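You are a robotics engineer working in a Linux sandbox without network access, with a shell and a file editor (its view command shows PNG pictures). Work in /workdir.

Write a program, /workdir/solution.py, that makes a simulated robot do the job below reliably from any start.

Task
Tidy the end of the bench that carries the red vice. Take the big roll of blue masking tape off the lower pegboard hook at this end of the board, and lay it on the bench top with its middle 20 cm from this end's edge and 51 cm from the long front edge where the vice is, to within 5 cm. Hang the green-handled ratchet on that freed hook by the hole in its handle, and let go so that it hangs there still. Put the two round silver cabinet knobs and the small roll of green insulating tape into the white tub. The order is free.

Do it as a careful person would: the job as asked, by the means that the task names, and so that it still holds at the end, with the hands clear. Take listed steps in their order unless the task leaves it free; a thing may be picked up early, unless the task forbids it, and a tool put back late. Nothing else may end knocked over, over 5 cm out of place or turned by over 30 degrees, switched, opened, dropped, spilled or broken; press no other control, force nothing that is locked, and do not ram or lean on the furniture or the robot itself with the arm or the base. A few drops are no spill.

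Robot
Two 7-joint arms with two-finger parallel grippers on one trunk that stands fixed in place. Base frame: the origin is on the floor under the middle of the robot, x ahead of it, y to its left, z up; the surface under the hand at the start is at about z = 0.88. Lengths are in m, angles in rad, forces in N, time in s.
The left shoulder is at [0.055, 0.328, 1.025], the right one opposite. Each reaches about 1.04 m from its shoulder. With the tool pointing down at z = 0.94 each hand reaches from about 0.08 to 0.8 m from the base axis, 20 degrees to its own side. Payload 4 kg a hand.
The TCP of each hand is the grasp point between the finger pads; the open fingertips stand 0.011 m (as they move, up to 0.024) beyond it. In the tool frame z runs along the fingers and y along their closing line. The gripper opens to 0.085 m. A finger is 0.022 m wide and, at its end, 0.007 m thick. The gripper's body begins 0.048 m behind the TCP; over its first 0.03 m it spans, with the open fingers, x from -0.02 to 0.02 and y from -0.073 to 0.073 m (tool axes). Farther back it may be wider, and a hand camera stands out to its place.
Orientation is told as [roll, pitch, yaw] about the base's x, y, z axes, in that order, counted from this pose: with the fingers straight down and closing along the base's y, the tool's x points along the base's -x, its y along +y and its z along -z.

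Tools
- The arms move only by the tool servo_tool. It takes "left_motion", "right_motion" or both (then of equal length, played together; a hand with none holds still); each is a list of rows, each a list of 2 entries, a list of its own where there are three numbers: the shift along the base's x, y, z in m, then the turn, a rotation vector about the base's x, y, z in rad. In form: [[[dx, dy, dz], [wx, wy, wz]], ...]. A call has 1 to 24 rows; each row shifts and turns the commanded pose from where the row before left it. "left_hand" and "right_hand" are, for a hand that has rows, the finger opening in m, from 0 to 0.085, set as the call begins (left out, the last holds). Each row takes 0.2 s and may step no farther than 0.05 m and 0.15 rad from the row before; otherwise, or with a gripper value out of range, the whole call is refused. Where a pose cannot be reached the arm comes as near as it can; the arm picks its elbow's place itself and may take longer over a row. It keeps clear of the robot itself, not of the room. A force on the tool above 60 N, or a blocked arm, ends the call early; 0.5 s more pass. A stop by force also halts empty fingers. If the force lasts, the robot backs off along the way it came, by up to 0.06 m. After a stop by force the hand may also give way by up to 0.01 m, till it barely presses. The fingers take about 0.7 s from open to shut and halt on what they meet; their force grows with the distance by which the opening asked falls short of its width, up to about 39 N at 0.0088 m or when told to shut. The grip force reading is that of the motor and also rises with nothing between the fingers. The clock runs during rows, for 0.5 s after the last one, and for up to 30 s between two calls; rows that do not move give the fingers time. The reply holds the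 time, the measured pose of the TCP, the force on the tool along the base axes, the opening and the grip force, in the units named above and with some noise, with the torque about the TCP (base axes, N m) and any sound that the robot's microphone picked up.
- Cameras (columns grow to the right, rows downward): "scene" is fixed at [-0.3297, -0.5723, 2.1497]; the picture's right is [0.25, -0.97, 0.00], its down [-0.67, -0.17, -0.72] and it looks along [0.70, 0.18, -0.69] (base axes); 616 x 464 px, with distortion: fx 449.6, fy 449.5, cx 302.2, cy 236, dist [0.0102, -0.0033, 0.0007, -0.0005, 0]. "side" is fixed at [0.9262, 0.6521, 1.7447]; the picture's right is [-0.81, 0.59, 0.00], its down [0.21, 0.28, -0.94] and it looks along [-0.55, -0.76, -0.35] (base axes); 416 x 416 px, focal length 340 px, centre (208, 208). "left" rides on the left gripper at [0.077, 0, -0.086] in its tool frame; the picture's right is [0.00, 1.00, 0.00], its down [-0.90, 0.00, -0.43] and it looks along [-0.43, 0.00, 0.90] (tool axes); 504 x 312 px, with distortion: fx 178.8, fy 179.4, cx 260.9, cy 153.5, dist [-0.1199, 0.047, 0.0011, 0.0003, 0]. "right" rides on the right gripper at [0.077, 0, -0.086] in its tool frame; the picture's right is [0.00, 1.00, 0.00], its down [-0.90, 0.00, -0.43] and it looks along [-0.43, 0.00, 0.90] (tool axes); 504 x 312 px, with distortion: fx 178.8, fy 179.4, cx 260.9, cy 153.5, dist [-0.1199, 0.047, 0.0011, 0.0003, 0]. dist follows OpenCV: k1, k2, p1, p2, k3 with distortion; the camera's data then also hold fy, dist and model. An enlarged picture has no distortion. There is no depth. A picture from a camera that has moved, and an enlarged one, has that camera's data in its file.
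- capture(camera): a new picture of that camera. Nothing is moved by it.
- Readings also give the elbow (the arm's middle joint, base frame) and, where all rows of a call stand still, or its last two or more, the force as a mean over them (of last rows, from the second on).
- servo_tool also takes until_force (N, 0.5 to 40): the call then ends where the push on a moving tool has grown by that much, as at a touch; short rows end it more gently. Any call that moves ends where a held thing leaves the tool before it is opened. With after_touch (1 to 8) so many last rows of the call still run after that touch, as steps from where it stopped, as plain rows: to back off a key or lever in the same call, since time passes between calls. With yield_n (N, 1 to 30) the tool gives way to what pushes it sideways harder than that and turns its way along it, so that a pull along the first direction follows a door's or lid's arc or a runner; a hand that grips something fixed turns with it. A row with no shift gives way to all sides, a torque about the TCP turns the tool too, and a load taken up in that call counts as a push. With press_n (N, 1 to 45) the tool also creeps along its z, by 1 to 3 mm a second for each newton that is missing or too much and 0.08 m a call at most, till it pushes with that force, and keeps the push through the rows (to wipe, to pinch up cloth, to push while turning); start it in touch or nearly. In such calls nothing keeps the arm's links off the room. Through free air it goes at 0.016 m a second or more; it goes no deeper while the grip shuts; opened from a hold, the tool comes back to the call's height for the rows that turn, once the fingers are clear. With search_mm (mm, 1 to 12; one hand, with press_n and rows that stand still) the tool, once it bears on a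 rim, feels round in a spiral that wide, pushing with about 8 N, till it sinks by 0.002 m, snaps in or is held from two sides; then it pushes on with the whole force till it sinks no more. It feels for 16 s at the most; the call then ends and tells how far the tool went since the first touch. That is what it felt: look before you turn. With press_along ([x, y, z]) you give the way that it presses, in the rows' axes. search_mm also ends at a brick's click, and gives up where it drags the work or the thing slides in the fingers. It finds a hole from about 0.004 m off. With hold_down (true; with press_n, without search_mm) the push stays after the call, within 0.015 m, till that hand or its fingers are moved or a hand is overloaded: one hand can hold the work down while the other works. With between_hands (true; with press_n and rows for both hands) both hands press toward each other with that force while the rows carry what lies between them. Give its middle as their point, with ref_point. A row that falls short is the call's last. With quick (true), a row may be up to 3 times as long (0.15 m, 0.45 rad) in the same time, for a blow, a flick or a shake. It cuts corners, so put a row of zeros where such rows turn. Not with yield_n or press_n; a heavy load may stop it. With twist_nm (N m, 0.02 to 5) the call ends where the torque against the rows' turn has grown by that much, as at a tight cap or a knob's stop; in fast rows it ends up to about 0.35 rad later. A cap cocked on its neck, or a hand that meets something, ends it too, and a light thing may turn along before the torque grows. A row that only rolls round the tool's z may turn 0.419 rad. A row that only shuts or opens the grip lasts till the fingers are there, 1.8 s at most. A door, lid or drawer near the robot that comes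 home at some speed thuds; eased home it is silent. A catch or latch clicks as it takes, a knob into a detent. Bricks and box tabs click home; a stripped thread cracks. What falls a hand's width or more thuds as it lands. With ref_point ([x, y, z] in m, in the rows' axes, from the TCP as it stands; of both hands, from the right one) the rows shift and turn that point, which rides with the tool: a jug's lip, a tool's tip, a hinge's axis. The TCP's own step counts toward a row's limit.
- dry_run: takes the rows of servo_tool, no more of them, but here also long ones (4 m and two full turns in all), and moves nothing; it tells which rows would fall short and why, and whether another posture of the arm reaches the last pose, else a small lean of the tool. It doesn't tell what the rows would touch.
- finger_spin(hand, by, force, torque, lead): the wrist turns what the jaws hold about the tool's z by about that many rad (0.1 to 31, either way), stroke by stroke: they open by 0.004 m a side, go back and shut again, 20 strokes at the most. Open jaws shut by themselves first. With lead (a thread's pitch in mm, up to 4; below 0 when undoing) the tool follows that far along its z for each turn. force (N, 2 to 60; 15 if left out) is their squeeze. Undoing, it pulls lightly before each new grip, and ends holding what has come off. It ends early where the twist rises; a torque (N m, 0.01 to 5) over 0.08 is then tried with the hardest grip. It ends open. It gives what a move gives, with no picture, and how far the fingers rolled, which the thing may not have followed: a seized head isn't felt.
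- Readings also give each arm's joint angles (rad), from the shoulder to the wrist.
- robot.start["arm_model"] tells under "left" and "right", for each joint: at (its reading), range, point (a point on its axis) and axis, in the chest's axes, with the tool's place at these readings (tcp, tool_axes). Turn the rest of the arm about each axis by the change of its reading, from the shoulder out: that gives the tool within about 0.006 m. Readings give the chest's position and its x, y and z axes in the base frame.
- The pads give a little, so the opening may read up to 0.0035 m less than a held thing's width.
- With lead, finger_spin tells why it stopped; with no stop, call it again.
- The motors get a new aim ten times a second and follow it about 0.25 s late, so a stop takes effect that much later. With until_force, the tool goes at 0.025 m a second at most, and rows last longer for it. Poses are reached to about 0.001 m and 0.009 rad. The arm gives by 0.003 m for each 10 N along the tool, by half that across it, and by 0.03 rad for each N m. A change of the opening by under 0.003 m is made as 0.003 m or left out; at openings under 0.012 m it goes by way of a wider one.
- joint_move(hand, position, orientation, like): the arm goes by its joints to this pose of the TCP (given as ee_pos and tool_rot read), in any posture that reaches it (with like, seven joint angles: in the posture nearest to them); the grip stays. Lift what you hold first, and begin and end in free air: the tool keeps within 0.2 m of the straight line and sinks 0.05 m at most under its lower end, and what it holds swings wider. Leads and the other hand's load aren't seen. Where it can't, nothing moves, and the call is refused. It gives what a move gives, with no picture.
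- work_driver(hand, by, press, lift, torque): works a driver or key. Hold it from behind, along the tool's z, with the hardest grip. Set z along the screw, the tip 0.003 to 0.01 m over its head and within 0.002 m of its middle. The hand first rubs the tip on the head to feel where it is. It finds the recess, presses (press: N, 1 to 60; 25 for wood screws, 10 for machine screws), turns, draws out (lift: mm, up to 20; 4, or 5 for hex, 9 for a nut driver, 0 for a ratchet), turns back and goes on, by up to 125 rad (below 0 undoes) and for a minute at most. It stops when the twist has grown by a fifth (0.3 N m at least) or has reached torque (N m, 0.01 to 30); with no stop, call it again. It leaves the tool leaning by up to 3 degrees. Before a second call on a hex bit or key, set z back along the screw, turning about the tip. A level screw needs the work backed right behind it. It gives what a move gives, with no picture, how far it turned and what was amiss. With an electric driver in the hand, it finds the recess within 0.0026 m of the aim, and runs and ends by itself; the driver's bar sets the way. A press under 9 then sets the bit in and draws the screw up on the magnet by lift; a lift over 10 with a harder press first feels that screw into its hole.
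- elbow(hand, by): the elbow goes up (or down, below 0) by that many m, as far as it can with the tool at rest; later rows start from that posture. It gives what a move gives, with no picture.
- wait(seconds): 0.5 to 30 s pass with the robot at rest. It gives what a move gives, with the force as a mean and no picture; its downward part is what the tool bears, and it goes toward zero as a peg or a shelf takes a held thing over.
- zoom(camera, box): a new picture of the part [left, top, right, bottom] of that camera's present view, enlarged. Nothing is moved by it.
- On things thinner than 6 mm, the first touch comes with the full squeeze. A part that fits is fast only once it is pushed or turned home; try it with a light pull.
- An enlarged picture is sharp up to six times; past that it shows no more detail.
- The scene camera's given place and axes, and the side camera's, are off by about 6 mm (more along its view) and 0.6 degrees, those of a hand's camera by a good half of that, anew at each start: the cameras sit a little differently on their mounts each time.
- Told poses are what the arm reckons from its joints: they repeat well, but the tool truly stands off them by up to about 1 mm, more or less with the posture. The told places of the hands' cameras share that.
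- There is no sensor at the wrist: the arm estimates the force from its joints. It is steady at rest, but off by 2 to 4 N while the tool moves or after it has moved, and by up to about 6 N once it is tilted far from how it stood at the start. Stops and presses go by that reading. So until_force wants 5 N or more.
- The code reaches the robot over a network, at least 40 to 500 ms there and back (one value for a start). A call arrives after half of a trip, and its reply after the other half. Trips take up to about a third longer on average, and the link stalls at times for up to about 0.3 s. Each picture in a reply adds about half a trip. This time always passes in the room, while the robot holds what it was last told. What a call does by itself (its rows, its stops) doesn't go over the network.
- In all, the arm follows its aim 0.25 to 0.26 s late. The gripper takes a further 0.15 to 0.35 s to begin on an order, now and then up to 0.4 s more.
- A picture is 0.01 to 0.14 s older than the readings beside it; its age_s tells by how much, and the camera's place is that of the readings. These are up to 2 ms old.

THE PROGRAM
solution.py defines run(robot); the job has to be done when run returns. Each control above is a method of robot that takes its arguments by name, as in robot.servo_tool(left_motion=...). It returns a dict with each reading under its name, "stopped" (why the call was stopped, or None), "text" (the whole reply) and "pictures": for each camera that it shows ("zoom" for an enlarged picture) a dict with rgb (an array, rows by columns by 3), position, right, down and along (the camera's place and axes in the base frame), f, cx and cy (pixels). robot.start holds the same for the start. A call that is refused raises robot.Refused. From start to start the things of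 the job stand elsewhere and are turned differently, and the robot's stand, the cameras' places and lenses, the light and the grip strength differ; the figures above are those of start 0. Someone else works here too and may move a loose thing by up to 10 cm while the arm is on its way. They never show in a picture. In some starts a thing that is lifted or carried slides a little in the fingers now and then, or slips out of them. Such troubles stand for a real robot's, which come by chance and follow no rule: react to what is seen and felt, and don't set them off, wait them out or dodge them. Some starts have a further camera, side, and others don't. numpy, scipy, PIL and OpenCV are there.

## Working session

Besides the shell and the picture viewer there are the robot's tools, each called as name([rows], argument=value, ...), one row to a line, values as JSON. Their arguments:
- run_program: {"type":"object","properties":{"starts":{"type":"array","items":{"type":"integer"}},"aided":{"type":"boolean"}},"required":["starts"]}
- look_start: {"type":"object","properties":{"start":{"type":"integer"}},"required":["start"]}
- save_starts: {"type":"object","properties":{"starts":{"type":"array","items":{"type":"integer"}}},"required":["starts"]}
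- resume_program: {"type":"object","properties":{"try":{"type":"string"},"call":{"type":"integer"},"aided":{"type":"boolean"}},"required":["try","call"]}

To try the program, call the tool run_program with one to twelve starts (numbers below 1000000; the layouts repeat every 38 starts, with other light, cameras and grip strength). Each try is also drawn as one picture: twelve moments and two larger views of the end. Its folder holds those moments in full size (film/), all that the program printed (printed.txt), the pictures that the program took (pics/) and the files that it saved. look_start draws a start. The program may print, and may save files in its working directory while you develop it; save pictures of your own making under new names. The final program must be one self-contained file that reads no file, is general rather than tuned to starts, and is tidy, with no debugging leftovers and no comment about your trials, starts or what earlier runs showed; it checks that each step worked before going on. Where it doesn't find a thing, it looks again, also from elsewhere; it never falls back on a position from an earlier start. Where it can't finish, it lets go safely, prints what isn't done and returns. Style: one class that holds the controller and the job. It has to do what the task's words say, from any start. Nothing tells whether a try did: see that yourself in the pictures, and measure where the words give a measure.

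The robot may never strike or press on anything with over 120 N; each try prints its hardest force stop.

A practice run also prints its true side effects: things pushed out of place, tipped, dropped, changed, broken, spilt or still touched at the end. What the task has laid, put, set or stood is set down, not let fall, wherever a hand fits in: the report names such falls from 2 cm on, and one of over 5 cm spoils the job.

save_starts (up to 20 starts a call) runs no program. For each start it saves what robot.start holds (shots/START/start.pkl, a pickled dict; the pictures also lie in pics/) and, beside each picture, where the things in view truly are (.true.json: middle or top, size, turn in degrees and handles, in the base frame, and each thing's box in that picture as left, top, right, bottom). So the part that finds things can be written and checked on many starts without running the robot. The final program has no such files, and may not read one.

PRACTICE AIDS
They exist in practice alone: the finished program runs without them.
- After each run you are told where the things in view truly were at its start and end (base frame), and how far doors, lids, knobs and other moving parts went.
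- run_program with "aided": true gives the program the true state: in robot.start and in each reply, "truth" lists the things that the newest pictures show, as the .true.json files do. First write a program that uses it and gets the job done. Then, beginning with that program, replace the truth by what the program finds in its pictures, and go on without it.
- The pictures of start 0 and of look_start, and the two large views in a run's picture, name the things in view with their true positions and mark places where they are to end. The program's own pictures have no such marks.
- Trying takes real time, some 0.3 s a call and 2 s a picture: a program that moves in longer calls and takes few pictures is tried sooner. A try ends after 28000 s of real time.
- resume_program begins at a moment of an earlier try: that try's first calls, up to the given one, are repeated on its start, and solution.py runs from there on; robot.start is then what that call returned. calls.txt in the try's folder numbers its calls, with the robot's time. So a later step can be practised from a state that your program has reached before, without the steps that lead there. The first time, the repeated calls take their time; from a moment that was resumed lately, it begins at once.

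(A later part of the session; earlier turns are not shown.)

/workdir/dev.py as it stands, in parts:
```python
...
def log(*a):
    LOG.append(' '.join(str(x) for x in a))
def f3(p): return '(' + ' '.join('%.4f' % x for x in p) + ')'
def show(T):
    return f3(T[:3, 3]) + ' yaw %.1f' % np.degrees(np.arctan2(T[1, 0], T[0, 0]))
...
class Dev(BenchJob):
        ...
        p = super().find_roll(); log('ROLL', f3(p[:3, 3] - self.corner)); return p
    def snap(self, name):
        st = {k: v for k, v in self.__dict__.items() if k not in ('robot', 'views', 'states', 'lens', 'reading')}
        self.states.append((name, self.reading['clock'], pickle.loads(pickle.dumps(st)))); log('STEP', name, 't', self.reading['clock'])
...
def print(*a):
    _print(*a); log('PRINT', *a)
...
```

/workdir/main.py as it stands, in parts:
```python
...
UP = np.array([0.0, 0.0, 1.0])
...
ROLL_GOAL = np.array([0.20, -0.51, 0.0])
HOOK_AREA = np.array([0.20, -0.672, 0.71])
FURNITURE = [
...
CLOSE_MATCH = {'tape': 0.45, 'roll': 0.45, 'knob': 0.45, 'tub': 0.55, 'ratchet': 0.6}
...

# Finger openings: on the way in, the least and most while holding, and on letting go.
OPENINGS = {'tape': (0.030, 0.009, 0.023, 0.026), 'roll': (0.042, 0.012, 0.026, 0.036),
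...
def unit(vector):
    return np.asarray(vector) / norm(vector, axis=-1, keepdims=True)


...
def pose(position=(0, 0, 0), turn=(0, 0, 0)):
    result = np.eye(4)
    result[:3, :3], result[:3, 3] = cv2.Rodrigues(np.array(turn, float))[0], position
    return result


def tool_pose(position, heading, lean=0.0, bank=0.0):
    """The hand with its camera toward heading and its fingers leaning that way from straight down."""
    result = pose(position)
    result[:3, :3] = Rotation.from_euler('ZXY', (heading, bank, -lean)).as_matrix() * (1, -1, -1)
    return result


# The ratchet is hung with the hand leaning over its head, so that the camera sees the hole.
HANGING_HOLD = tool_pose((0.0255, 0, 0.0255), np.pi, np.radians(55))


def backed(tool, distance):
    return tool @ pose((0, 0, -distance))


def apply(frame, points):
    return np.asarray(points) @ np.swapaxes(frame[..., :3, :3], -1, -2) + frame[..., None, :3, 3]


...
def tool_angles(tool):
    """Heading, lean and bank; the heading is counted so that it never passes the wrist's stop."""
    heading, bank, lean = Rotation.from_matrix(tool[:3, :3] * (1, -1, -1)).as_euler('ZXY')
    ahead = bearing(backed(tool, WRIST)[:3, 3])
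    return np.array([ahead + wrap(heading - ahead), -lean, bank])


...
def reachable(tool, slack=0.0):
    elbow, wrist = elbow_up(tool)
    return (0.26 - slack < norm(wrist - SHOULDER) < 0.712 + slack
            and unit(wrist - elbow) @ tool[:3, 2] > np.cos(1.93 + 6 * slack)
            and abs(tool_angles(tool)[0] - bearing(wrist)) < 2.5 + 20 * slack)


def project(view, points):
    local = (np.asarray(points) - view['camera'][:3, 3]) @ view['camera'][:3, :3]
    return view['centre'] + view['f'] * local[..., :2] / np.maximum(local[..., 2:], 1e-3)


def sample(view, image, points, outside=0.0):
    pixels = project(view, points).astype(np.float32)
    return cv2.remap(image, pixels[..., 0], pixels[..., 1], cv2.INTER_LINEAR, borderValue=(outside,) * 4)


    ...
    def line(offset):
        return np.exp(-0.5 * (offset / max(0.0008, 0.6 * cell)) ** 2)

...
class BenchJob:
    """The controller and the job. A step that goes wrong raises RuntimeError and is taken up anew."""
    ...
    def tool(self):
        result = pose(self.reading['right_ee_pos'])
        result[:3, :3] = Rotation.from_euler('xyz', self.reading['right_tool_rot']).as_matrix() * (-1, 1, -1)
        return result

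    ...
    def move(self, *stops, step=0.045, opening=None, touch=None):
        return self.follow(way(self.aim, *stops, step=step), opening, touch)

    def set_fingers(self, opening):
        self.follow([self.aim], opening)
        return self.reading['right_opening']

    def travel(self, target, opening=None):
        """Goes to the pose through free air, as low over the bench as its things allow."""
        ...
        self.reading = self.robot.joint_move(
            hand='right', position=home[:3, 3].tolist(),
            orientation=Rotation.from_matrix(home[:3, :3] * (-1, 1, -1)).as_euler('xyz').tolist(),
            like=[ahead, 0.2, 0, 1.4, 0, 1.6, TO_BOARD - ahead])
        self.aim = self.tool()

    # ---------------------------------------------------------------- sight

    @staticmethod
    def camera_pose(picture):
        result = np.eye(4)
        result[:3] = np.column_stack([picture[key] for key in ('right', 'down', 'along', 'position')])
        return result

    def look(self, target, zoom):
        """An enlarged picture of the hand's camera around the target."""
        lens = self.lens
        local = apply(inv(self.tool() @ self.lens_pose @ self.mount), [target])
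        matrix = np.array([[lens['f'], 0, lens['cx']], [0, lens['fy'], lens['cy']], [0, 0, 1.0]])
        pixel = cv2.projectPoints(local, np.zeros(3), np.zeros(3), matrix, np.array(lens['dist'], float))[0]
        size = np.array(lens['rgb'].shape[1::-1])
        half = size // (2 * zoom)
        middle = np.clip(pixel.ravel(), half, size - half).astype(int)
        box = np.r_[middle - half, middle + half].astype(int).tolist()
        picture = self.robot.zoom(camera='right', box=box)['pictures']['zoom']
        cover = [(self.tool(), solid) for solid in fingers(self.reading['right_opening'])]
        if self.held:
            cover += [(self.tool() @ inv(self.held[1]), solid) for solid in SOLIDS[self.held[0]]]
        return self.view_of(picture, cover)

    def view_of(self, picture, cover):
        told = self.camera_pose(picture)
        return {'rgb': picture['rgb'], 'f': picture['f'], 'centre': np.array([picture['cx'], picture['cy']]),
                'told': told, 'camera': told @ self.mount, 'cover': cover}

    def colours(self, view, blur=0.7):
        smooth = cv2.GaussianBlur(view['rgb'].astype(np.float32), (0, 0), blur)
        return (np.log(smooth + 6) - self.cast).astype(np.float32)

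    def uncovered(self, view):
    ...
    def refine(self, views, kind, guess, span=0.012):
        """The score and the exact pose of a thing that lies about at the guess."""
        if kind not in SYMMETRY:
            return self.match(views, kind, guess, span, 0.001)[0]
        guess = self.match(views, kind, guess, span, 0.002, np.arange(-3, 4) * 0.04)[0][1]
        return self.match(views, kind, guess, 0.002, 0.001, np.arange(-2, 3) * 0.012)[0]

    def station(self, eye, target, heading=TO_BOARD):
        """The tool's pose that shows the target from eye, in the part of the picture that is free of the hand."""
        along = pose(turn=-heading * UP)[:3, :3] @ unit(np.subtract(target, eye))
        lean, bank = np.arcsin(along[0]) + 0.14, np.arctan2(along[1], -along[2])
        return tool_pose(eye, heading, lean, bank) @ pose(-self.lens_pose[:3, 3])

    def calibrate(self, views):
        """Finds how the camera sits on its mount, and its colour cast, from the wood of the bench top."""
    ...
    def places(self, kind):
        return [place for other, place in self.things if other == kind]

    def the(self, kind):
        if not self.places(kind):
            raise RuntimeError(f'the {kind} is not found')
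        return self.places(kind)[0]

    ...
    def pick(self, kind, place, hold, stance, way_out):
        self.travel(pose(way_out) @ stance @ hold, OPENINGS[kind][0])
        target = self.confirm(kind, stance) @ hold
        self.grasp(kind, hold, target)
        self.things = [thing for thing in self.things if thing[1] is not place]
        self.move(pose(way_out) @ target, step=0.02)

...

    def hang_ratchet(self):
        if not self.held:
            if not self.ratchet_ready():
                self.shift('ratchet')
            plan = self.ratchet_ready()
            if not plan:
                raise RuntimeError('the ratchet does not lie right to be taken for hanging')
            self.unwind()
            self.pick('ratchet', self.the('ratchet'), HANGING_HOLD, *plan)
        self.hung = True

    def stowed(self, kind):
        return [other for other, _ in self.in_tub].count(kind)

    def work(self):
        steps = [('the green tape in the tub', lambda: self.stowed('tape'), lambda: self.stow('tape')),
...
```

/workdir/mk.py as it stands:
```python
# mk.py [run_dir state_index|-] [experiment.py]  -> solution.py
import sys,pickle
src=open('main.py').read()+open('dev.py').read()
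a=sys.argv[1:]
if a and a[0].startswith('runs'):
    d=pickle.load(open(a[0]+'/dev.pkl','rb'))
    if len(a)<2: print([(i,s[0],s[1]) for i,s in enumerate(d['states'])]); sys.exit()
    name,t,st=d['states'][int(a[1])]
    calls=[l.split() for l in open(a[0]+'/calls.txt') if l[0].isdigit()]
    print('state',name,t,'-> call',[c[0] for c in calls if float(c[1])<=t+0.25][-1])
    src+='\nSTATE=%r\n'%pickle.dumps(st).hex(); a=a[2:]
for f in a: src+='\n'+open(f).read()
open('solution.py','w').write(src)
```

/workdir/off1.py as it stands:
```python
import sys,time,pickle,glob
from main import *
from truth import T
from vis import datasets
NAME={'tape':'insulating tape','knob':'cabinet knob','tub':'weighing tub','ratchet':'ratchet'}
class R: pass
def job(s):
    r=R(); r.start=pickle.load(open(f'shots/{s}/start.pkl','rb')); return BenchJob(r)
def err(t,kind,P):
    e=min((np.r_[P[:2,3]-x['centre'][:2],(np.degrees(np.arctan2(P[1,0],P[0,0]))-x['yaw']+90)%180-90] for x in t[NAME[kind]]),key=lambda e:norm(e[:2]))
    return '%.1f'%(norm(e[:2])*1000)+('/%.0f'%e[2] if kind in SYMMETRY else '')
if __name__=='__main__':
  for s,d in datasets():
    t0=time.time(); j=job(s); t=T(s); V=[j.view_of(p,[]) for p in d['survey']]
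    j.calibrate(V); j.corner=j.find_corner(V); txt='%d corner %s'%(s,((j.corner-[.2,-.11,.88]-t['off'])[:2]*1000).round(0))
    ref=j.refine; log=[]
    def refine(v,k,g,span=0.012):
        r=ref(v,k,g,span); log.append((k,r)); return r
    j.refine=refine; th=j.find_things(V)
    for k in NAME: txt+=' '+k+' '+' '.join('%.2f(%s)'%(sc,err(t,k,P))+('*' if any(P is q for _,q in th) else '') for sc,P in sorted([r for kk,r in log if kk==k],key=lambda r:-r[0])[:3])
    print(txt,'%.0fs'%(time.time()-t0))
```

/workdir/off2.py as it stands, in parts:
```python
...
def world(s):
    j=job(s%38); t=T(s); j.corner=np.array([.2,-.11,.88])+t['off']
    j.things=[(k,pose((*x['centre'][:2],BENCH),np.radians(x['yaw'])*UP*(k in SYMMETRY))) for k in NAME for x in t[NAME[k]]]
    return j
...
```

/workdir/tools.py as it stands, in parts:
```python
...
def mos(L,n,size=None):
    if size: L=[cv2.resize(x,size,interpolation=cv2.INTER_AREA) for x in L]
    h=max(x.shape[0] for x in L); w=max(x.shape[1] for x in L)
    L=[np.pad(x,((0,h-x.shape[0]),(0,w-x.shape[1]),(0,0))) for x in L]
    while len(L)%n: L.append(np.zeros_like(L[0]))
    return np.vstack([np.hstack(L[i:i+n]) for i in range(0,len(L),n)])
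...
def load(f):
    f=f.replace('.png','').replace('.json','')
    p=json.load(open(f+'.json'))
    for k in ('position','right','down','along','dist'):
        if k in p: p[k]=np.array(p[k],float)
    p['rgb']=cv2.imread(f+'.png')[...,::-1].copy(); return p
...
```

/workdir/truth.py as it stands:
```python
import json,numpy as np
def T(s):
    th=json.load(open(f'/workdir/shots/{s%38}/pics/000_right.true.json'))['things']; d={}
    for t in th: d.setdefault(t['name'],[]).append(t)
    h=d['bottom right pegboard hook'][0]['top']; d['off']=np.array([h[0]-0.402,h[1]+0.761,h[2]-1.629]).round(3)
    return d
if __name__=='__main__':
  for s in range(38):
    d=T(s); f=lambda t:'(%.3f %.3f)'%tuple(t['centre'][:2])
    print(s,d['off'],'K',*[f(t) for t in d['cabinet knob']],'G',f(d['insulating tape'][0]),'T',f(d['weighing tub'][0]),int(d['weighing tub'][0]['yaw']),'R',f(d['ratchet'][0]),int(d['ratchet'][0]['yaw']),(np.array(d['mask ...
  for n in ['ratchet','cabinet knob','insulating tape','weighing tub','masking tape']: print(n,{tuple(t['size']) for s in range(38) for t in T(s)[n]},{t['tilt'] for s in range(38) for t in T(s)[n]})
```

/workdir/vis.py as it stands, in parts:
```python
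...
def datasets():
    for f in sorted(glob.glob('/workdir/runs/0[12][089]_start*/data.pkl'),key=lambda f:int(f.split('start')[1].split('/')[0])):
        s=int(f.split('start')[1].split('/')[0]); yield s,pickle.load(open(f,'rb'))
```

View /workdir/view/a.png

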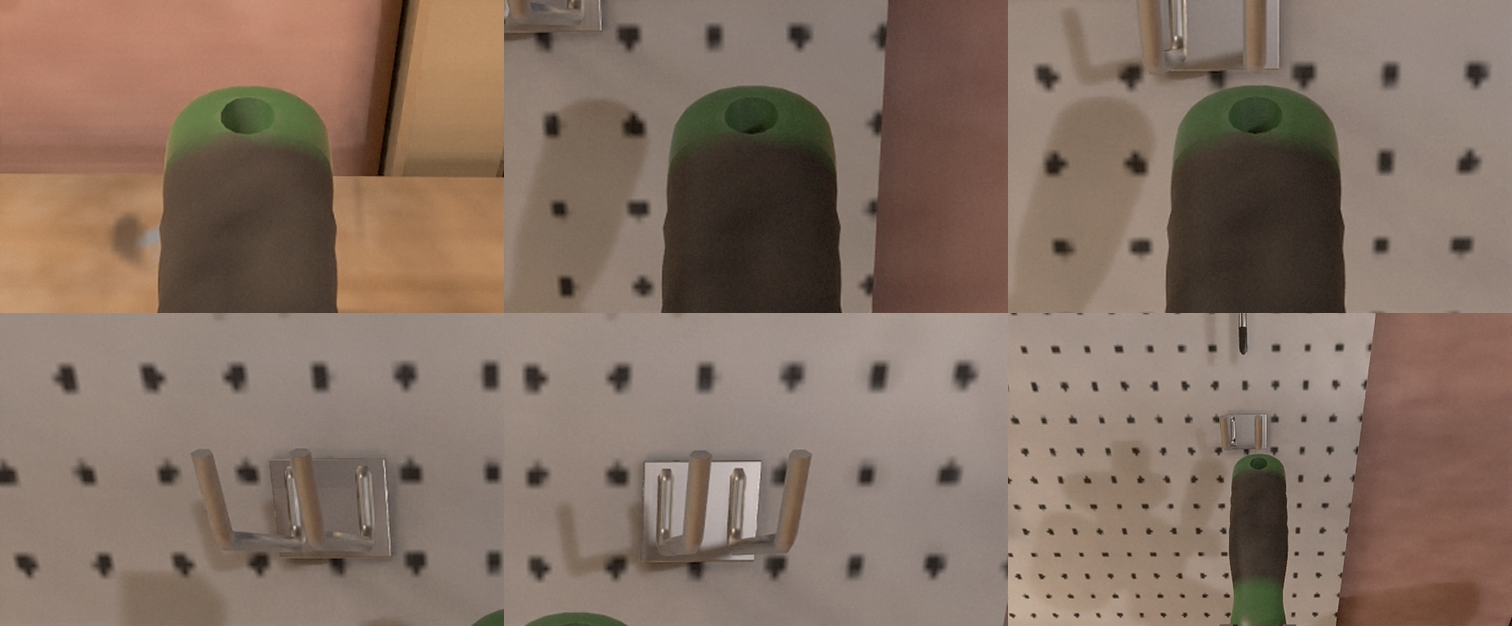

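```bash
cd /workdir && cat > t2.py <<'EOF'
from off1 import *
from tools import mos
d=pickle.load(open('runs/025_start0/dev.pkl','rb'))
V=d['views']; g=lambda im:(255*(im[...,::-1]/255.)**0.7).astype('uint8')
ims=[]
for v in (V[0],V[3]):
    F=v['tool']@inv(HANGING_HOLD)@pose((-0.0875,0,0.011))
    print(apply(inv(F),[v['camera'][:3,3]]))
    y,x=np.meshgrid(np.arange(-.02,.02,.0001),np.arange(-.03,.03,.0001))
    im=g(sample(v,v['rgb'],apply(F,np.dstack([x,y,0*x])))); im[::50,::3]=(0,255,255); im[::3,::50]=(0,255,255); im[300,:]=im[:,200]=(0,0,255); ims.append(im)
F=pose(d['corner']+(0.202,-0.618,0.765),(np.radians(-114.2),0,0)); print(F.round(3))
for v in (V[2],V[4]):
    x,y=np.meshgrid(np.arange(-.02,.02,.0001),np.arange(-.03,.03,.0001))
    im=g(sample(v,v['rgb'],apply(F,np.dstack([x,y,0*x])))); im[::50,::3]=(0,255,255); im[::3,::50]=(0,255,255); im[300,:]=im[:,200]=(0,0,255); ims.append(im)
cv2.imwrite('view/a.png',mos(ims,4))
EOF
python3 t2.py
```

```text
[[0.14022012 0.00052825 0.1272997 ]]
[[1.39968808e-01 3.43584378e-05 1.26873413e-01]]
[[ 1.    -0.     0.     0.403]
 [ 0.    -0.41   0.912 -0.729]
 [-0.    -0.912 -0.41   1.645]
 [ 0.     0.     0.     1.   ]]
```

View /workdir/view/a.png

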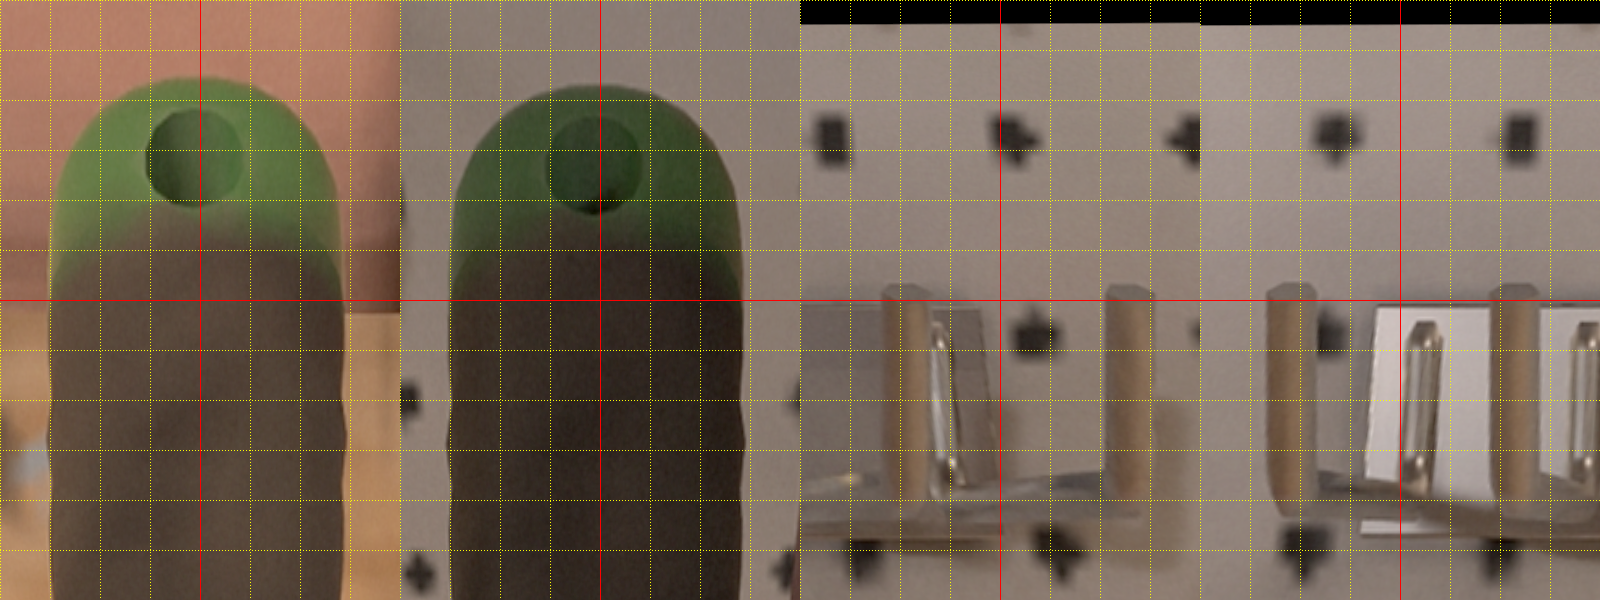

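```bash
cd /workdir && python3 - <<'EOF'
s=open('main.py').read()
s=s.replace('''    def station(self, eye''','''    @staticmethod
    def trace(views, frame, strokes, span):
        """Shifts the frame until the strokes in its xy plane, and their mirror images, lie on edges.

        Gives the share of them that does, and the shifted frame."""
        lines = [np.linspace(a, b, 2 + int(norm(np.subtract(b, a)) / 0.0008)) * (side, 1)
                 for stroke in strokes for a, b in zip(stroke, stroke[1:]) for side in (-1, 1)]
        starts, ends = (np.pad(np.vstack([line[part] for line in lines]), ((0, 0), (0, 1)))
                        for part in (np.s_[:-1], np.s_[1:]))
        for step, blur in ((0.0008, 2.0), (0.0003, 1.2), (0.0001, 1.0)):
            shifts = np.array(list(itertools.product(*(np.arange(-s, s + step / 2, step) for s in span))))
            strength = 0
            for view in views:
                smooth = cv2.GaussianBlur(view['rgb'].astype(np.float32), (0, 0), blur)
                along = unit(project(view, apply(frame, ends)) - project(view, apply(frame, starts)))
                points = apply(frame, (starts + ends) / 2 + shifts[:, None])
                across = sum(weight[:, None] * sample(view, cv2.Sobel(smooth, cv2.CV_32F, *order) / 8, points)
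                             for weight, order in ((along[:, 1], (1, 0)), (-along[:, 0], (0, 1))))
                strength = strength + np.log1p(np.minimum(norm(across, axis=-1), 30) / 2) / len(views)
            best = strength.mean(1).argmax()
            frame, span = frame @ pose(shifts[best]), (3 * step,) * 3 if step < 0.0005 else (0.0009, 0.0015, 0.0024)
        return strength[best].mean(), frame

    def station(self, eye''')
s=s.replace('''# Finger openings:''','''# Half outlines: the prongs' upturned tips from their tops down, and the ratchet's handle from its hole.
PRONG_GAP = 0.0223
PRONG_STROKES = [[(0.0087, -0.017), (0.0087, -0.0008), (0.0112, 0), (0.0136, -0.0008), (0.0136, -0.017)]]
HANDLE_STROKES = []

# Finger openings:''')
open('main.py','w').write(s)
EOF
cat > t2.py <<'EOF'
from off1 import *
d=pickle.load(open('runs/025_start0/dev.pkl','rb'))
V=d['views']; v=V[3]
F=v['tool']@inv(HANGING_HOLD)@pose((-0.0875,0,0.011))
im=cv2.GaussianBlur(v['rgb'].astype('float32'),(0,0),1)
out=[]
for c,ang in [((-.006,0),a) for a in (0,15,30,45,60,75,90)]+[((u,0),90) for u in (-.003,0,.004,.008,.011,.014,.018,.022,.026)]:
    r=np.arange(.011,.019,.00005); R=[]
    for sg in (1,-1):
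        P=np.c_[c[0]-r*np.cos(np.radians(ang)),-.0004+sg*r*np.sin(np.radians(ang)),0*r]
        p=sample(v,im,apply(F,P)[None])[0].sum(1); gr=np.convolve(np.gradient(p),np.ones(7),'same'); R.append(r[5+gr[5:-5].argmax()])
    m=np.mean(R); out.append((round(m*np.sin(np.radians(ang))*1000,2),round((-c[0]+m*np.cos(np.radians(ang)))*1000,2),round((R[0]-R[1])*1000,2)))
print(np.array(out).tolist())
TIPS=lambda c:pose(c+(0.202,-0.620,0.767),(np.radians(65.8),0,0))
t0=time.time()
for S in ([2,4],[2,4,6],[2,6],[4,6]):
    sc,F=BenchJob.trace([V[i] for i in S],TIPS(d['corner']),PRONG_STROKES,(.005,.006,.008)); print(S,round(sc,2),F[:3,3].round(4),round(time.time()-t0,1))
for s,dd in datasets():
    j=job(s); j.calibrate([j.view_of(p,[]) for p in dd['survey']]); t=T(s)
    sc,F=j.trace([j.view_of(p,[]) for p in dd['hook'][1::2]],TIPS(np.array([.2,-.11,.88])+t['off']),PRONG_STROKES,(.005,.006,.008)); print(s,round(sc,2),(F[:3,3]-t['off']).round(4))
EOF
python3 t2.py
```

```text
[[0.0, 21.5, 0.0], [4.06, 21.14, 0.05], [7.8, 19.51, 0.0], [10.82, 16.82, 0.0], [12.9, 13.45, -0.1], [14.08, 9.77, -0.15], [14.47, 6.0, -0.05], [14.67, 3.0, -0.05], [14.67, 0.0, -0.15], [14.72, -4.0, -0.15], [14.57, -8.0, -0.25], [14.55, -11.0, -0.1], [14.95, -14.0, -0.1], [14.57, -18.0, -0.05], [14.67, -22.0, -0.15], [14.62, -26.0, -0.15]]
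[2, 4] 2.09 [ 0.4039 -0.7249  1.6466] 0.7
[2, 4, 6] 2.01 [ 0.4038 -0.7249  1.6466] 1.7
[2, 6] 1.84 [ 0.4037 -0.7244  1.6465] 2.3
[4, 6] 2.2 [ 0.4037 -0.726   1.6466] 3.0
0 1.89 [ 0.4028 -0.7247  1.6454]
1 1.97 [ 0.402  -0.7248  1.6471]
2 1.8 [ 0.4021 -0.7252  1.6479]
3 1.89 [ 0.4033 -0.7268  1.6468]
4 1.85 [ 0.4024 -0.7248  1.6476]
5 1.97 [ 0.4003 -0.7275  1.6464]
7 2.01 [ 0.4024 -0.727   1.647 ]
8 1.87 [ 0.4031 -0.7238  1.6472]
10 1.89 [ 0.4026 -0.7253  1.647 ]
12 1.76 [ 0.4021 -0.7243  1.6468]
13 2.11 [ 0.4027 -0.7264  1.6475]
15 2.13 [ 0.4049 -0.7277  1.6473]
17 1.91 [ 0.4018 -0.7249  1.647 ]
20 1.98 [ 0.4027 -0.7261  1.6468]
22 1.96 [ 0.4016 -0.7258  1.6459]
```

```bash
cd /workdir && python3 - <<'EOF'
s=open('main.py').read()
s=s.replace("HANDLE_STROKES = []","""HANDLE_STROKES = [[(0, 0.0215), (0.0041, 0.0211), (0.0078, 0.0195), (0.0108, 0.0168), (0.0129, 0.0135),
                   (0.0141, 0.0098), (0.0145, 0.006), (0.01465, 0.003), (0.01465, -0.01)]]""")
s=s.replace("HOOK_AREA = np.array([0.20, -0.672, 0.71])","ROLL_AREA = np.array([0.20, -0.672, 0.71])\nPRONG_AREA = np.array([0.202, -0.615, 0.767])\nPRONG_SLOPE = np.radians(65.8)").replace("HOOK_AREA","ROLL_AREA")
a=s.index("        for step, blur in ((0.0008"); b=s.index("    def station(")
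s=s[:a]+'''        ray = unit(frame[:3, 3] - np.mean([view['camera'][:3, 3] for view in views], axis=0))
        basis = np.array([frame[:3, 0], unit(np.cross(ray, frame[:3, 0])), 2.5 * ray])
        span = np.divide(span, (1, 1, 2.5))
        for step, blur in ((0.0007, 2.0), (0.00025, 1.2), (0.0001, 1.0)):
            shifts = np.array(list(itertools.product(*(np.arange(-s, s + step / 2, step) for s in span)))) @ basis
            strength = 0
            for view in views:
                smooth = cv2.GaussianBlur(view['rgb'].astype(np.float32), (0, 0), blur)
                along = unit(project(view, apply(frame, ends)) - project(view, apply(frame, starts)))
                points = apply(frame, (starts + ends) / 2) + shifts[:, None]
                across = sum(weight[:, None] * sample(view, cv2.Sobel(smooth, cv2.CV_32F, *order) / 8, points)
                             for weight, order in ((along[:, 1], (1, 0)), (-along[:, 0], (0, 1))))
                strength = strength + np.log1p(np.minimum(norm(across, axis=-1), 30) / 2).mean(1) / len(views)
            frame, span = pose(shifts[strength.argmax()]) @ frame, (1.5 * step, 1.5 * step, 2.5 * step)
        return strength.max(), frame

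'''+s[b:]
s=s.replace("Gives the share of them that does, and the shifted frame.","The span is across, upward and in depth as seen. Gives the edges' strength and the shifted frame.")
s=s.replace('''HANGING_HOLD = tool_pose((0.0255, 0, 0.0255), np.pi, np.radians(55))
''','''HANGING_HOLD = tool_pose((0.027, 0, 0.0255), np.pi, np.radians(55))
HOLE = pose((-0.0875, 0, 0.011))
''')
s=s.replace('''            self.pick('ratchet', self.the('ratchet'), HANGING_HOLD, *plan)
        self.hung = True
''','''            self.pick('ratchet', self.the('ratchet'), HANGING_HOLD, *plan)
        tip = self.thread()
        self.held = None
        self.set_fingers(0.036)
        self.move(self.aim @ pose((0.012, 0, -0.06)), self.aim @ pose((0.012, 0, -0.09)), step=0.015)
        self.check_hanging(tip)
''')
s=s.replace('''    def hang_ratchet(self):''','''    def over_tip(self, tip, height, slope, swing, offset=(0, 0)):
        """The tool's pose that has the lower mouth of the ratchet's hole this high over the prong's tip.

        The hole's axis rises by slope, and the ratchet is swung about the prong toward the robot."""
        mouth = tip @ pose((0, height, 0), (0, -swing, 0)) @ pose(turn=(slope - PRONG_SLOPE, 0, 0))
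        mouth = mouth @ tool_pose((0, 0, 0), 0)[:, [2, 0, 1, 3]] * (1, 1, -1, 1)
        return mouth @ pose((*offset, 0.0105)) @ inv(HOLE) @ self.held[1]

    def find_prong(self, slope, swing):
        """The frame of the near prong's tip, seen over the held ratchet from three places."""
        guess, views = pose(self.corner + PRONG_AREA, (PRONG_SLOPE, 0, 0)), []
        stand = self.over_tip(guess, 0, slope, swing) @ pose((-0.05, 0, -0.055))
        while not reachable(pose((0.05, 0, 0)) @ stand):
            stand = pose((-0.01, 0, 0)) @ stand
        for shift in ((0.05, 0, 0), (-0.05, 0, 0), (0, 0, 0.01)):
            self.travel(pose(shift) @ stand)
            views.append(self.look(guess[:3, 3] - 0.008 * UP, 6))
        strength, prongs = self.trace(views, guess, PRONG_STROKES, (0.007, 0.007, 0.012))
        if strength < 1.3:
            raise RuntimeError("the hook's prongs are not found")
        return prongs @ pose((-PRONG_GAP / 2, 0, 0))

    def find_hole(self):
        """Notes how the ratchet sits in the fingers; gives how far its hole is from where it was."""
        hole = self.tool() @ inv(self.held[1]) @ HOLE
        view = self.look(hole[:3, 3] + 0.005 * hole[:3, 2], 6)
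        strength, seen = self.trace([view], hole @ pose(turn=np.pi / 2 * UP), HANDLE_STROKES, (0.006, 0.016, 0.012))
        if strength < 1.5:
            raise RuntimeError("the ratchet's handle is not where it should be in the hand")
        pinch = (self.tool() @ pose((0, 0, 0.016)))[:3, 3]
        swivel = np.cross(unit(hole[:3, 3] - pinch), unit(seen[:3, 3] - pinch))
        seen[:3, :3] = pose(turn=swivel)[:3, :3] @ hole[:3, :3]
        self.held = ('ratchet', HOLE @ inv(seen) @ self.tool())
        return seen[:3, 3] - hole[:3, 3]

    def settle(self, target):
        """Moves to the target and takes out what the arm lacks at the ratchet's hole."""
        self.move(target, step=0.01)
        hole = inv(self.held[1]) @ HOLE
        self.move(pose((target @ hole - self.tool() @ hole)[:3, 3]) @ self.aim)
        return self.aim @ inv(target)

    def thread(self):
        """Lowers the ratchet's hole over the near prong, and gives the frame of that prong's tip."""
        guess = pose(self.corner + PRONG_AREA - (PRONG_GAP / 2, 0, 0), (PRONG_SLOPE, 0, 0))
        stances = sorted(itertools.product(np.radians((60, 58, 56, 54)), np.radians(range(0, 45, 5))),
                         key=lambda stance: stance[1] - 3 * stance[0])
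        slope, swing = next((s for s in stances if reachable(self.over_tip(guess, 0.012, *s))), stances[-1])
        tip = self.find_prong(slope, swing)
        for offset in ((0, 0), (0.0025, 0), (-0.0025, 0), (0, 0.0025), (0, -0.0025)):
            self.move(backed(self.over_tip(tip, 0.012, slope, swing), 0.04))
            self.find_hole()
            self.move(self.over_tip(tip, 0.01, slope, swing, offset), step=0.02)
            self.find_hole()
            lack = self.settle(self.over_tip(tip, 0.004, slope, swing, offset))
            self.move(lack @ self.over_tip(tip, -0.007, slope, swing, offset), step=0.003)
            hold = self.held[1]
            if self.find_hole() @ tip[:3, 1] < 0.003:
                self.held = ('ratchet', hold)
                self.move(lack @ self.over_tip(tip, -0.013, slope - 0.03, swing, offset), step=0.003)
                if self.caught():
                    self.move(lack @ self.over_tip(tip, -0.016, np.radians(51), swing), step=0.003, touch=8)
                    return tip
            self.move(self.over_tip(tip, 0.012, slope, swing), step=0.01)
        raise RuntimeError('the hole does not go over the prong')

    def caught(self):
        """Whether the prong holds the ratchet back when the hand draws it away a little."""
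        start = self.aim
        away = (self.tool() @ inv(self.held[1]))[:3, 0]
        held_back = self.move(pose(0.009 * away) @ start, step=0.0015, touch=6)
        self.move(start)
        return held_back

    def check_hanging(self, tip):
        """Waits until two looks show the ratchet at rest below the prong."""
        place = pose(tip[:3, 3] - 0.01 * UP, (-np.pi / 4, 0, 0)) @ pose(turn=np.pi / 2 * UP) @ inv(HOLE)
        for _ in range(6):
            self.robot.wait(seconds=2)
            last = place
            score, place = self.refine([self.look(place[:3, 3], 2)], 'ratchet', place, 0.03)
            if score < CLOSE_MATCH['ratchet']:
                place = last
            elif norm((place - last)[:3, 3]) < 0.002:
                self.hung = True
                return
        raise RuntimeError('the ratchet is not seen hanging still')

    def hang_ratchet(self):''')
s=s.replace("""        mouth = mouth @ tool_pose((0, 0, 0), 0)[:, [2, 0, 1, 3]] * (1, 1, -1, 1)
""","""        mouth = mouth[:, [2, 0, 1, 3]] * (-1, -1, 1, 1)
""")
open('main.py','w').write(s)
s=open('dev.py').read()
s=s.replace("    def snap(self","""    def trace(self, views, frame, strokes, span):
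        sc, F = BenchJob.trace(views, frame, strokes, span); log('TRACE', 'prong' if len(views) > 1 else 'cap', 'view', len(self.views) - 1, '%.2f' % sc, f3(F[:3, 3]), 'shift', ((F - frame)[:3, 3] * 1000).round(1)); return sc, F
    def caught(self):
        r = super().caught(); log('CAUGHT', r); return r
    def check_hanging(self, tip):
        ref = self.refine
        def f(*a):
            r = ref(*a); log('HANG view', len(self.views) - 1, 'score %.2f' % r[0], show(r[1])); return r
        self.refine = f
        try: return super().check_hanging(tip)
        finally: del self.refine
    def snap(self""")
open('dev.py','w').write(s)
EOF
cat > t2.py <<'EOF'
from off2 import *
np.set_printoptions(precision=3,suppress=True)
for s in (0,3,8,15):
    j=world(s); j.held=('ratchet',HANGING_HOLD)
    guess = pose(j.corner + PRONG_AREA - (PRONG_GAP / 2, 0, 0), (PRONG_SLOPE, 0, 0))
    stances = sorted(itertools.product(np.radians((60, 58, 56, 54)), np.radians(range(0, 45, 5))), key=lambda stance: stance[1] - 3 * stance[0])
    st=next((s for s in stances if reachable(j.over_tip(guess, 0.012, *s))), None); print(s,np.degrees(st))
    T_=j.over_tip(guess,0,*st); print(T_[:3,3],np.degrees(tool_angles(T_)),np.linalg.det(T_)); print((T_@inv(HANGING_HOLD)@HOLE)[:3].T)
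EOF
python3 t2.py
```

```text
0 [60.  0.]
[ 0.391 -0.613  1.611] [-90.  85.   0.] 1.0000000000000002
[[-0.     0.866 -0.5  ]
 [-1.    -0.     0.   ]
 [-0.     0.5    0.866]
 [ 0.391 -0.72   1.656]]
3 [56.  0.]
[ 0.441 -0.666  1.604] [-90.  89.  -0.] 0.9999999999999999
[[-0.     0.829 -0.559]
 [-1.     0.     0.   ]
 [-0.     0.559  0.829]
 [ 0.441 -0.769  1.656]]
8 [60.  0.]
[ 0.341 -0.663  1.611] [-90.  85.   0.] 1.0000000000000002
[[-0.     0.866 -0.5  ]
 [-1.    -0.     0.   ]
 [-0.     0.5    0.866]
 [ 0.341 -0.77   1.656]]AttributeError: 'NoneType' object has no attribute 'degrees'

The above exception was the direct cause of the following exception:

Traceback (most recent call last):
  File "/workdir/t2.py", line 7, in <module>
    st=next((s for s in stances if reachable(j.over_tip(guess, 0.012, *s))), None); print(s,np.degrees(st))
                                                                                            ~~~~~~~~~~^^^^
TypeError: loop of ufunc does not support argument 0 of type NoneType which has no callable degrees method
```

```bash
cd /workdir && sed -i 's/(0, -swing, 0))/(0, swing, 0))/' main.py && python3 t2.py | tail -6; cat > e.py <<'EOF'
def EXPERIMENT(j):
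    j.reading=j.robot.wait(seconds=0.5); j.aim=j.tool()
    j.held=('ratchet',HANGING_HOLD); j.things=[t for t in j.things if t[0]!='ratchet']; j.opening=0
    j.hang_ratchet()
EOF
python3 mk.py runs/024_start0 -1 e.py
```

```text
15 [58. 25.]
[ 0.491 -0.675  1.612] [-66.959  84.962  -9.976] 1.0
[[-0.419  0.763 -0.492]
 [-0.906 -0.385  0.173]
 [-0.057  0.518  0.853]
 [ 0.54  -0.77   1.656]]
state pick ratchet 285.1 -> call 110
```

resume_program(try="runs/024_start0", call=115)

```text
start 0: the program ran to its end; ended at 331 s after 26 calls; force stops 0; side effects: none; picture: runs/026_start0/film.png
truly, at the start (base frame, m): masking tape middle [0.402, -0.794, 1.591], turned -11.0 degrees; ratchet middle [0.469, -0.521, 0.896], turned 169.0 degrees; bottom right pegboard hook top [0.402, -0.761, 1.629], turned 180.0 degrees; insulating tape middle [0.371, -0.331, 0.889], turned -139.0 degrees; weighing tub inside top [0.5, -0.383, 0.883], turned -84.0 degrees; cabinet knob middle [0.448, -0.197, 0.892], turned 44.0 degrees; cabinet knob middle [0.223, -0.349, 0.892], turned 155.0 degrees; weighing tub middle [0.5, -0.383, 0.905], turned -84.0 degrees; vice jaw middle [0.34, -0.097, 0.958], slid to 0.0 (shut 0.0, open 0.064); vice screw handle middle [0.316, -0.007, 0.93], turned to 0.0 degrees (shut 0.0, open 3840.0); bench grinder wheels middle [0.77, -0.43, 1.005], turned to 0.0 degrees (shut 0.0, open 180.0)
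truly, at the end (base frame, m): masking tape middle [0.398, -0.621, 0.892], turned -73.0 degrees; ratchet middle [0.392, -0.663, 1.581], turned 90.0 degrees; bottom right pegboard hook top [0.402, -0.761, 1.629], turned 180.0 degrees; insulating tape middle [0.503, -0.357, 0.893], turned -68.0 degrees; weighing tub inside top [0.5, -0.383, 0.883], turned -84.0 degrees; cabinet knob middle [0.495, -0.426, 0.896], turned -55.0 degrees; cabinet knob middle [0.535, -0.413, 0.896], turned -140.0 degrees; cross screwdriver middle [0.402, -0.799, 1.788], turned -124.0 degrees; vice screw handle middle [0.316, -0.007, 0.93], turned to 0.0 degrees (shut 0.0, open 3840.0); rubber mallet middle [0.733, -0.8, 1.73], turned 89.0 degrees
truly, parts that move: vice jaw slides from 0 (shut) to 64 (open) mm: 0 at the start, 0 to 0 on the way, 0 at the end; vice screw handle turns from 0 (shut) to 3840 (open) degrees: 0 at the start, 0 to 0 on the way, 0 at the end; bench grinder wheels turns from 0 (shut) to 180 (open) degrees: 0 at the start, 0 to 0 on the way, 0 at the end; bench grinder switch turns from -7 (shut) to 7 (open) degrees: -7 at the start, -7 to -7 on the way, -7 at the end
```

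```bash
cd /workdir && cut -c1-175 runs/026_start0/log.txt | sed 's/ q \[.*el/ el/'; ls runs/026_start0 runs/026_start0/film
```

```text
STEP hang_ratchet  t 298.1
STEP thread  t 298.1
  mv t=301.8 (0.4523 -0.5549 1.5672) hlb [-90.0, 85.0, 0.0] err [-0.7  0.3  0.8] w 0.0163 F [1.9, 1.9, 1.3] el 1.42  
  mv t=303.9 (0.3525 -0.5554 1.5667) hlb [-90.0, 85.0, 0.0] err [-0.5 -0.2  0.3] w 0.0163 F [1.9, 3.7, 0.4] el 1.44  
  mv t=305.6 (0.4025 -0.5549 1.5763) hlb [-90.0, 85.0, 0.0] err [-0.5  0.3 -0.1] w 0.0163 F [2.0, 4.2, 0.4] el 1.44  
TRACE prong view 2 1.67 (0.4038 -0.7247 1.6469) shift [ 0.8  1.3 -0.1]
  mv t=307.8 (0.3930 -0.5678 1.6256) hlb [-90.0, 85.0, 0.0] err [ 0.4  0.5 -0.1] w 0.0163 F [3.8, 2.1, -1.4] el 1.43  
TRACE cap view 3 2.55 (0.3926 -0.6733 1.6710) shift [-0.2  0.8  0.3]
  mv t=309.9 (0.3926 -0.6094 1.6207) hlb [-90.0, 85.0, 0.0] err [ 0. -0. -0.] w 0.0163 F [3.1, 3.3, -0.7] el 1.43  
TRACE cap view 4 2.46 (0.3932 -0.7151 1.6647) shift [ 0.4  0.2 -0.5]
  mv t=311.8 (0.3919 -0.6120 1.6157) hlb [-90.0, 85.0, 0.0] err [-0.8  0.2  0.3] w 0.0163 F [1.9, 1.8, 0.3] el 1.43  
  mv t=312.6 (0.3940 -0.6116 1.6149) hlb [-90.0, 85.0, 0.0] err [ 0.5  0.7 -0.1] w 0.0163 F [1.8, 1.8, 1.6] el 1.43  
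  mv t=314.1 (0.3934 -0.6165 1.6049) hlb [-90.0, 85.0, 0.0] err [-0.1  0.3 -0.1] w 0.0163 F [1.1, 0.0, 1.0] el 1.44  
TRACE cap view 5 2.35 (0.3929 -0.7216 1.6495) shift [-0.2  0.4  0.2]
  mv t=316.4 (0.3929 -0.6200 1.5971) hlb [-90.0, 86.0, 1.0] err [-0.6  0.4  0.9] w 0.0163 F [1.1, 2.1, 1.8] el 1.44  
  mv t=317.7 (0.3938 -0.6204 1.5960) hlb [-90.0, 87.0, 0.0] err [ 0.2 -7.7  4.5] w 0.0163 F [1.2, -0.6, 1.5] el 1.44 stopped in row 3 (r
  mv t=318.7 (0.3927 -0.6200 1.5971) hlb [-90.0, 86.0, -0.0] err [-0.8  0.4  0.9] w 0.0163 F [1.0, 0.1, 1.9] el 1.44  
CAUGHT True
  mv t=320.6 (0.3925 -0.6293 1.5812) hlb [-90.0, 94.0, -0.0] err [-1.  -1.9  1.3] w 0.0163 F [2.3, -2.1, 5.1] el 1.44  
  mv t=322.3 (0.3923 -0.6284 1.5812) hlb [-90.0, 94.0, -0.0] err [-1.2 -1.   1.3] w 0.0355 F [3.3, 2.5, 2.2] el 1.44  
  mv t=324.4 (0.3933 -0.5361 1.5863) hlb [-90.0, 94.0, -0.0] err [-0.4  0.7  0.4] w 0.0355 F [2.0, 2.2, 3.3] el 1.44  
HANG view 6 score 1.05 (0.3926 -0.6734 1.5700) yaw 90.0
HANG view 7 score 1.05 (0.3936 -0.6734 1.5700) yaw 91.0
STEP end t 324.4
runs/026_start0:
calls.txt
dev.pkl
film
film.png
log.txt
pics
printed.txt
solution.py

runs/026_start0/film:
00_295s.png
01_295s.png
02_312s.png
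03_312s.png
04_312s.png
05_312s.png
06_331s.png
07_331s.png
08_331s.png
09_331s.png
10_331s.png
11_331s.png
```

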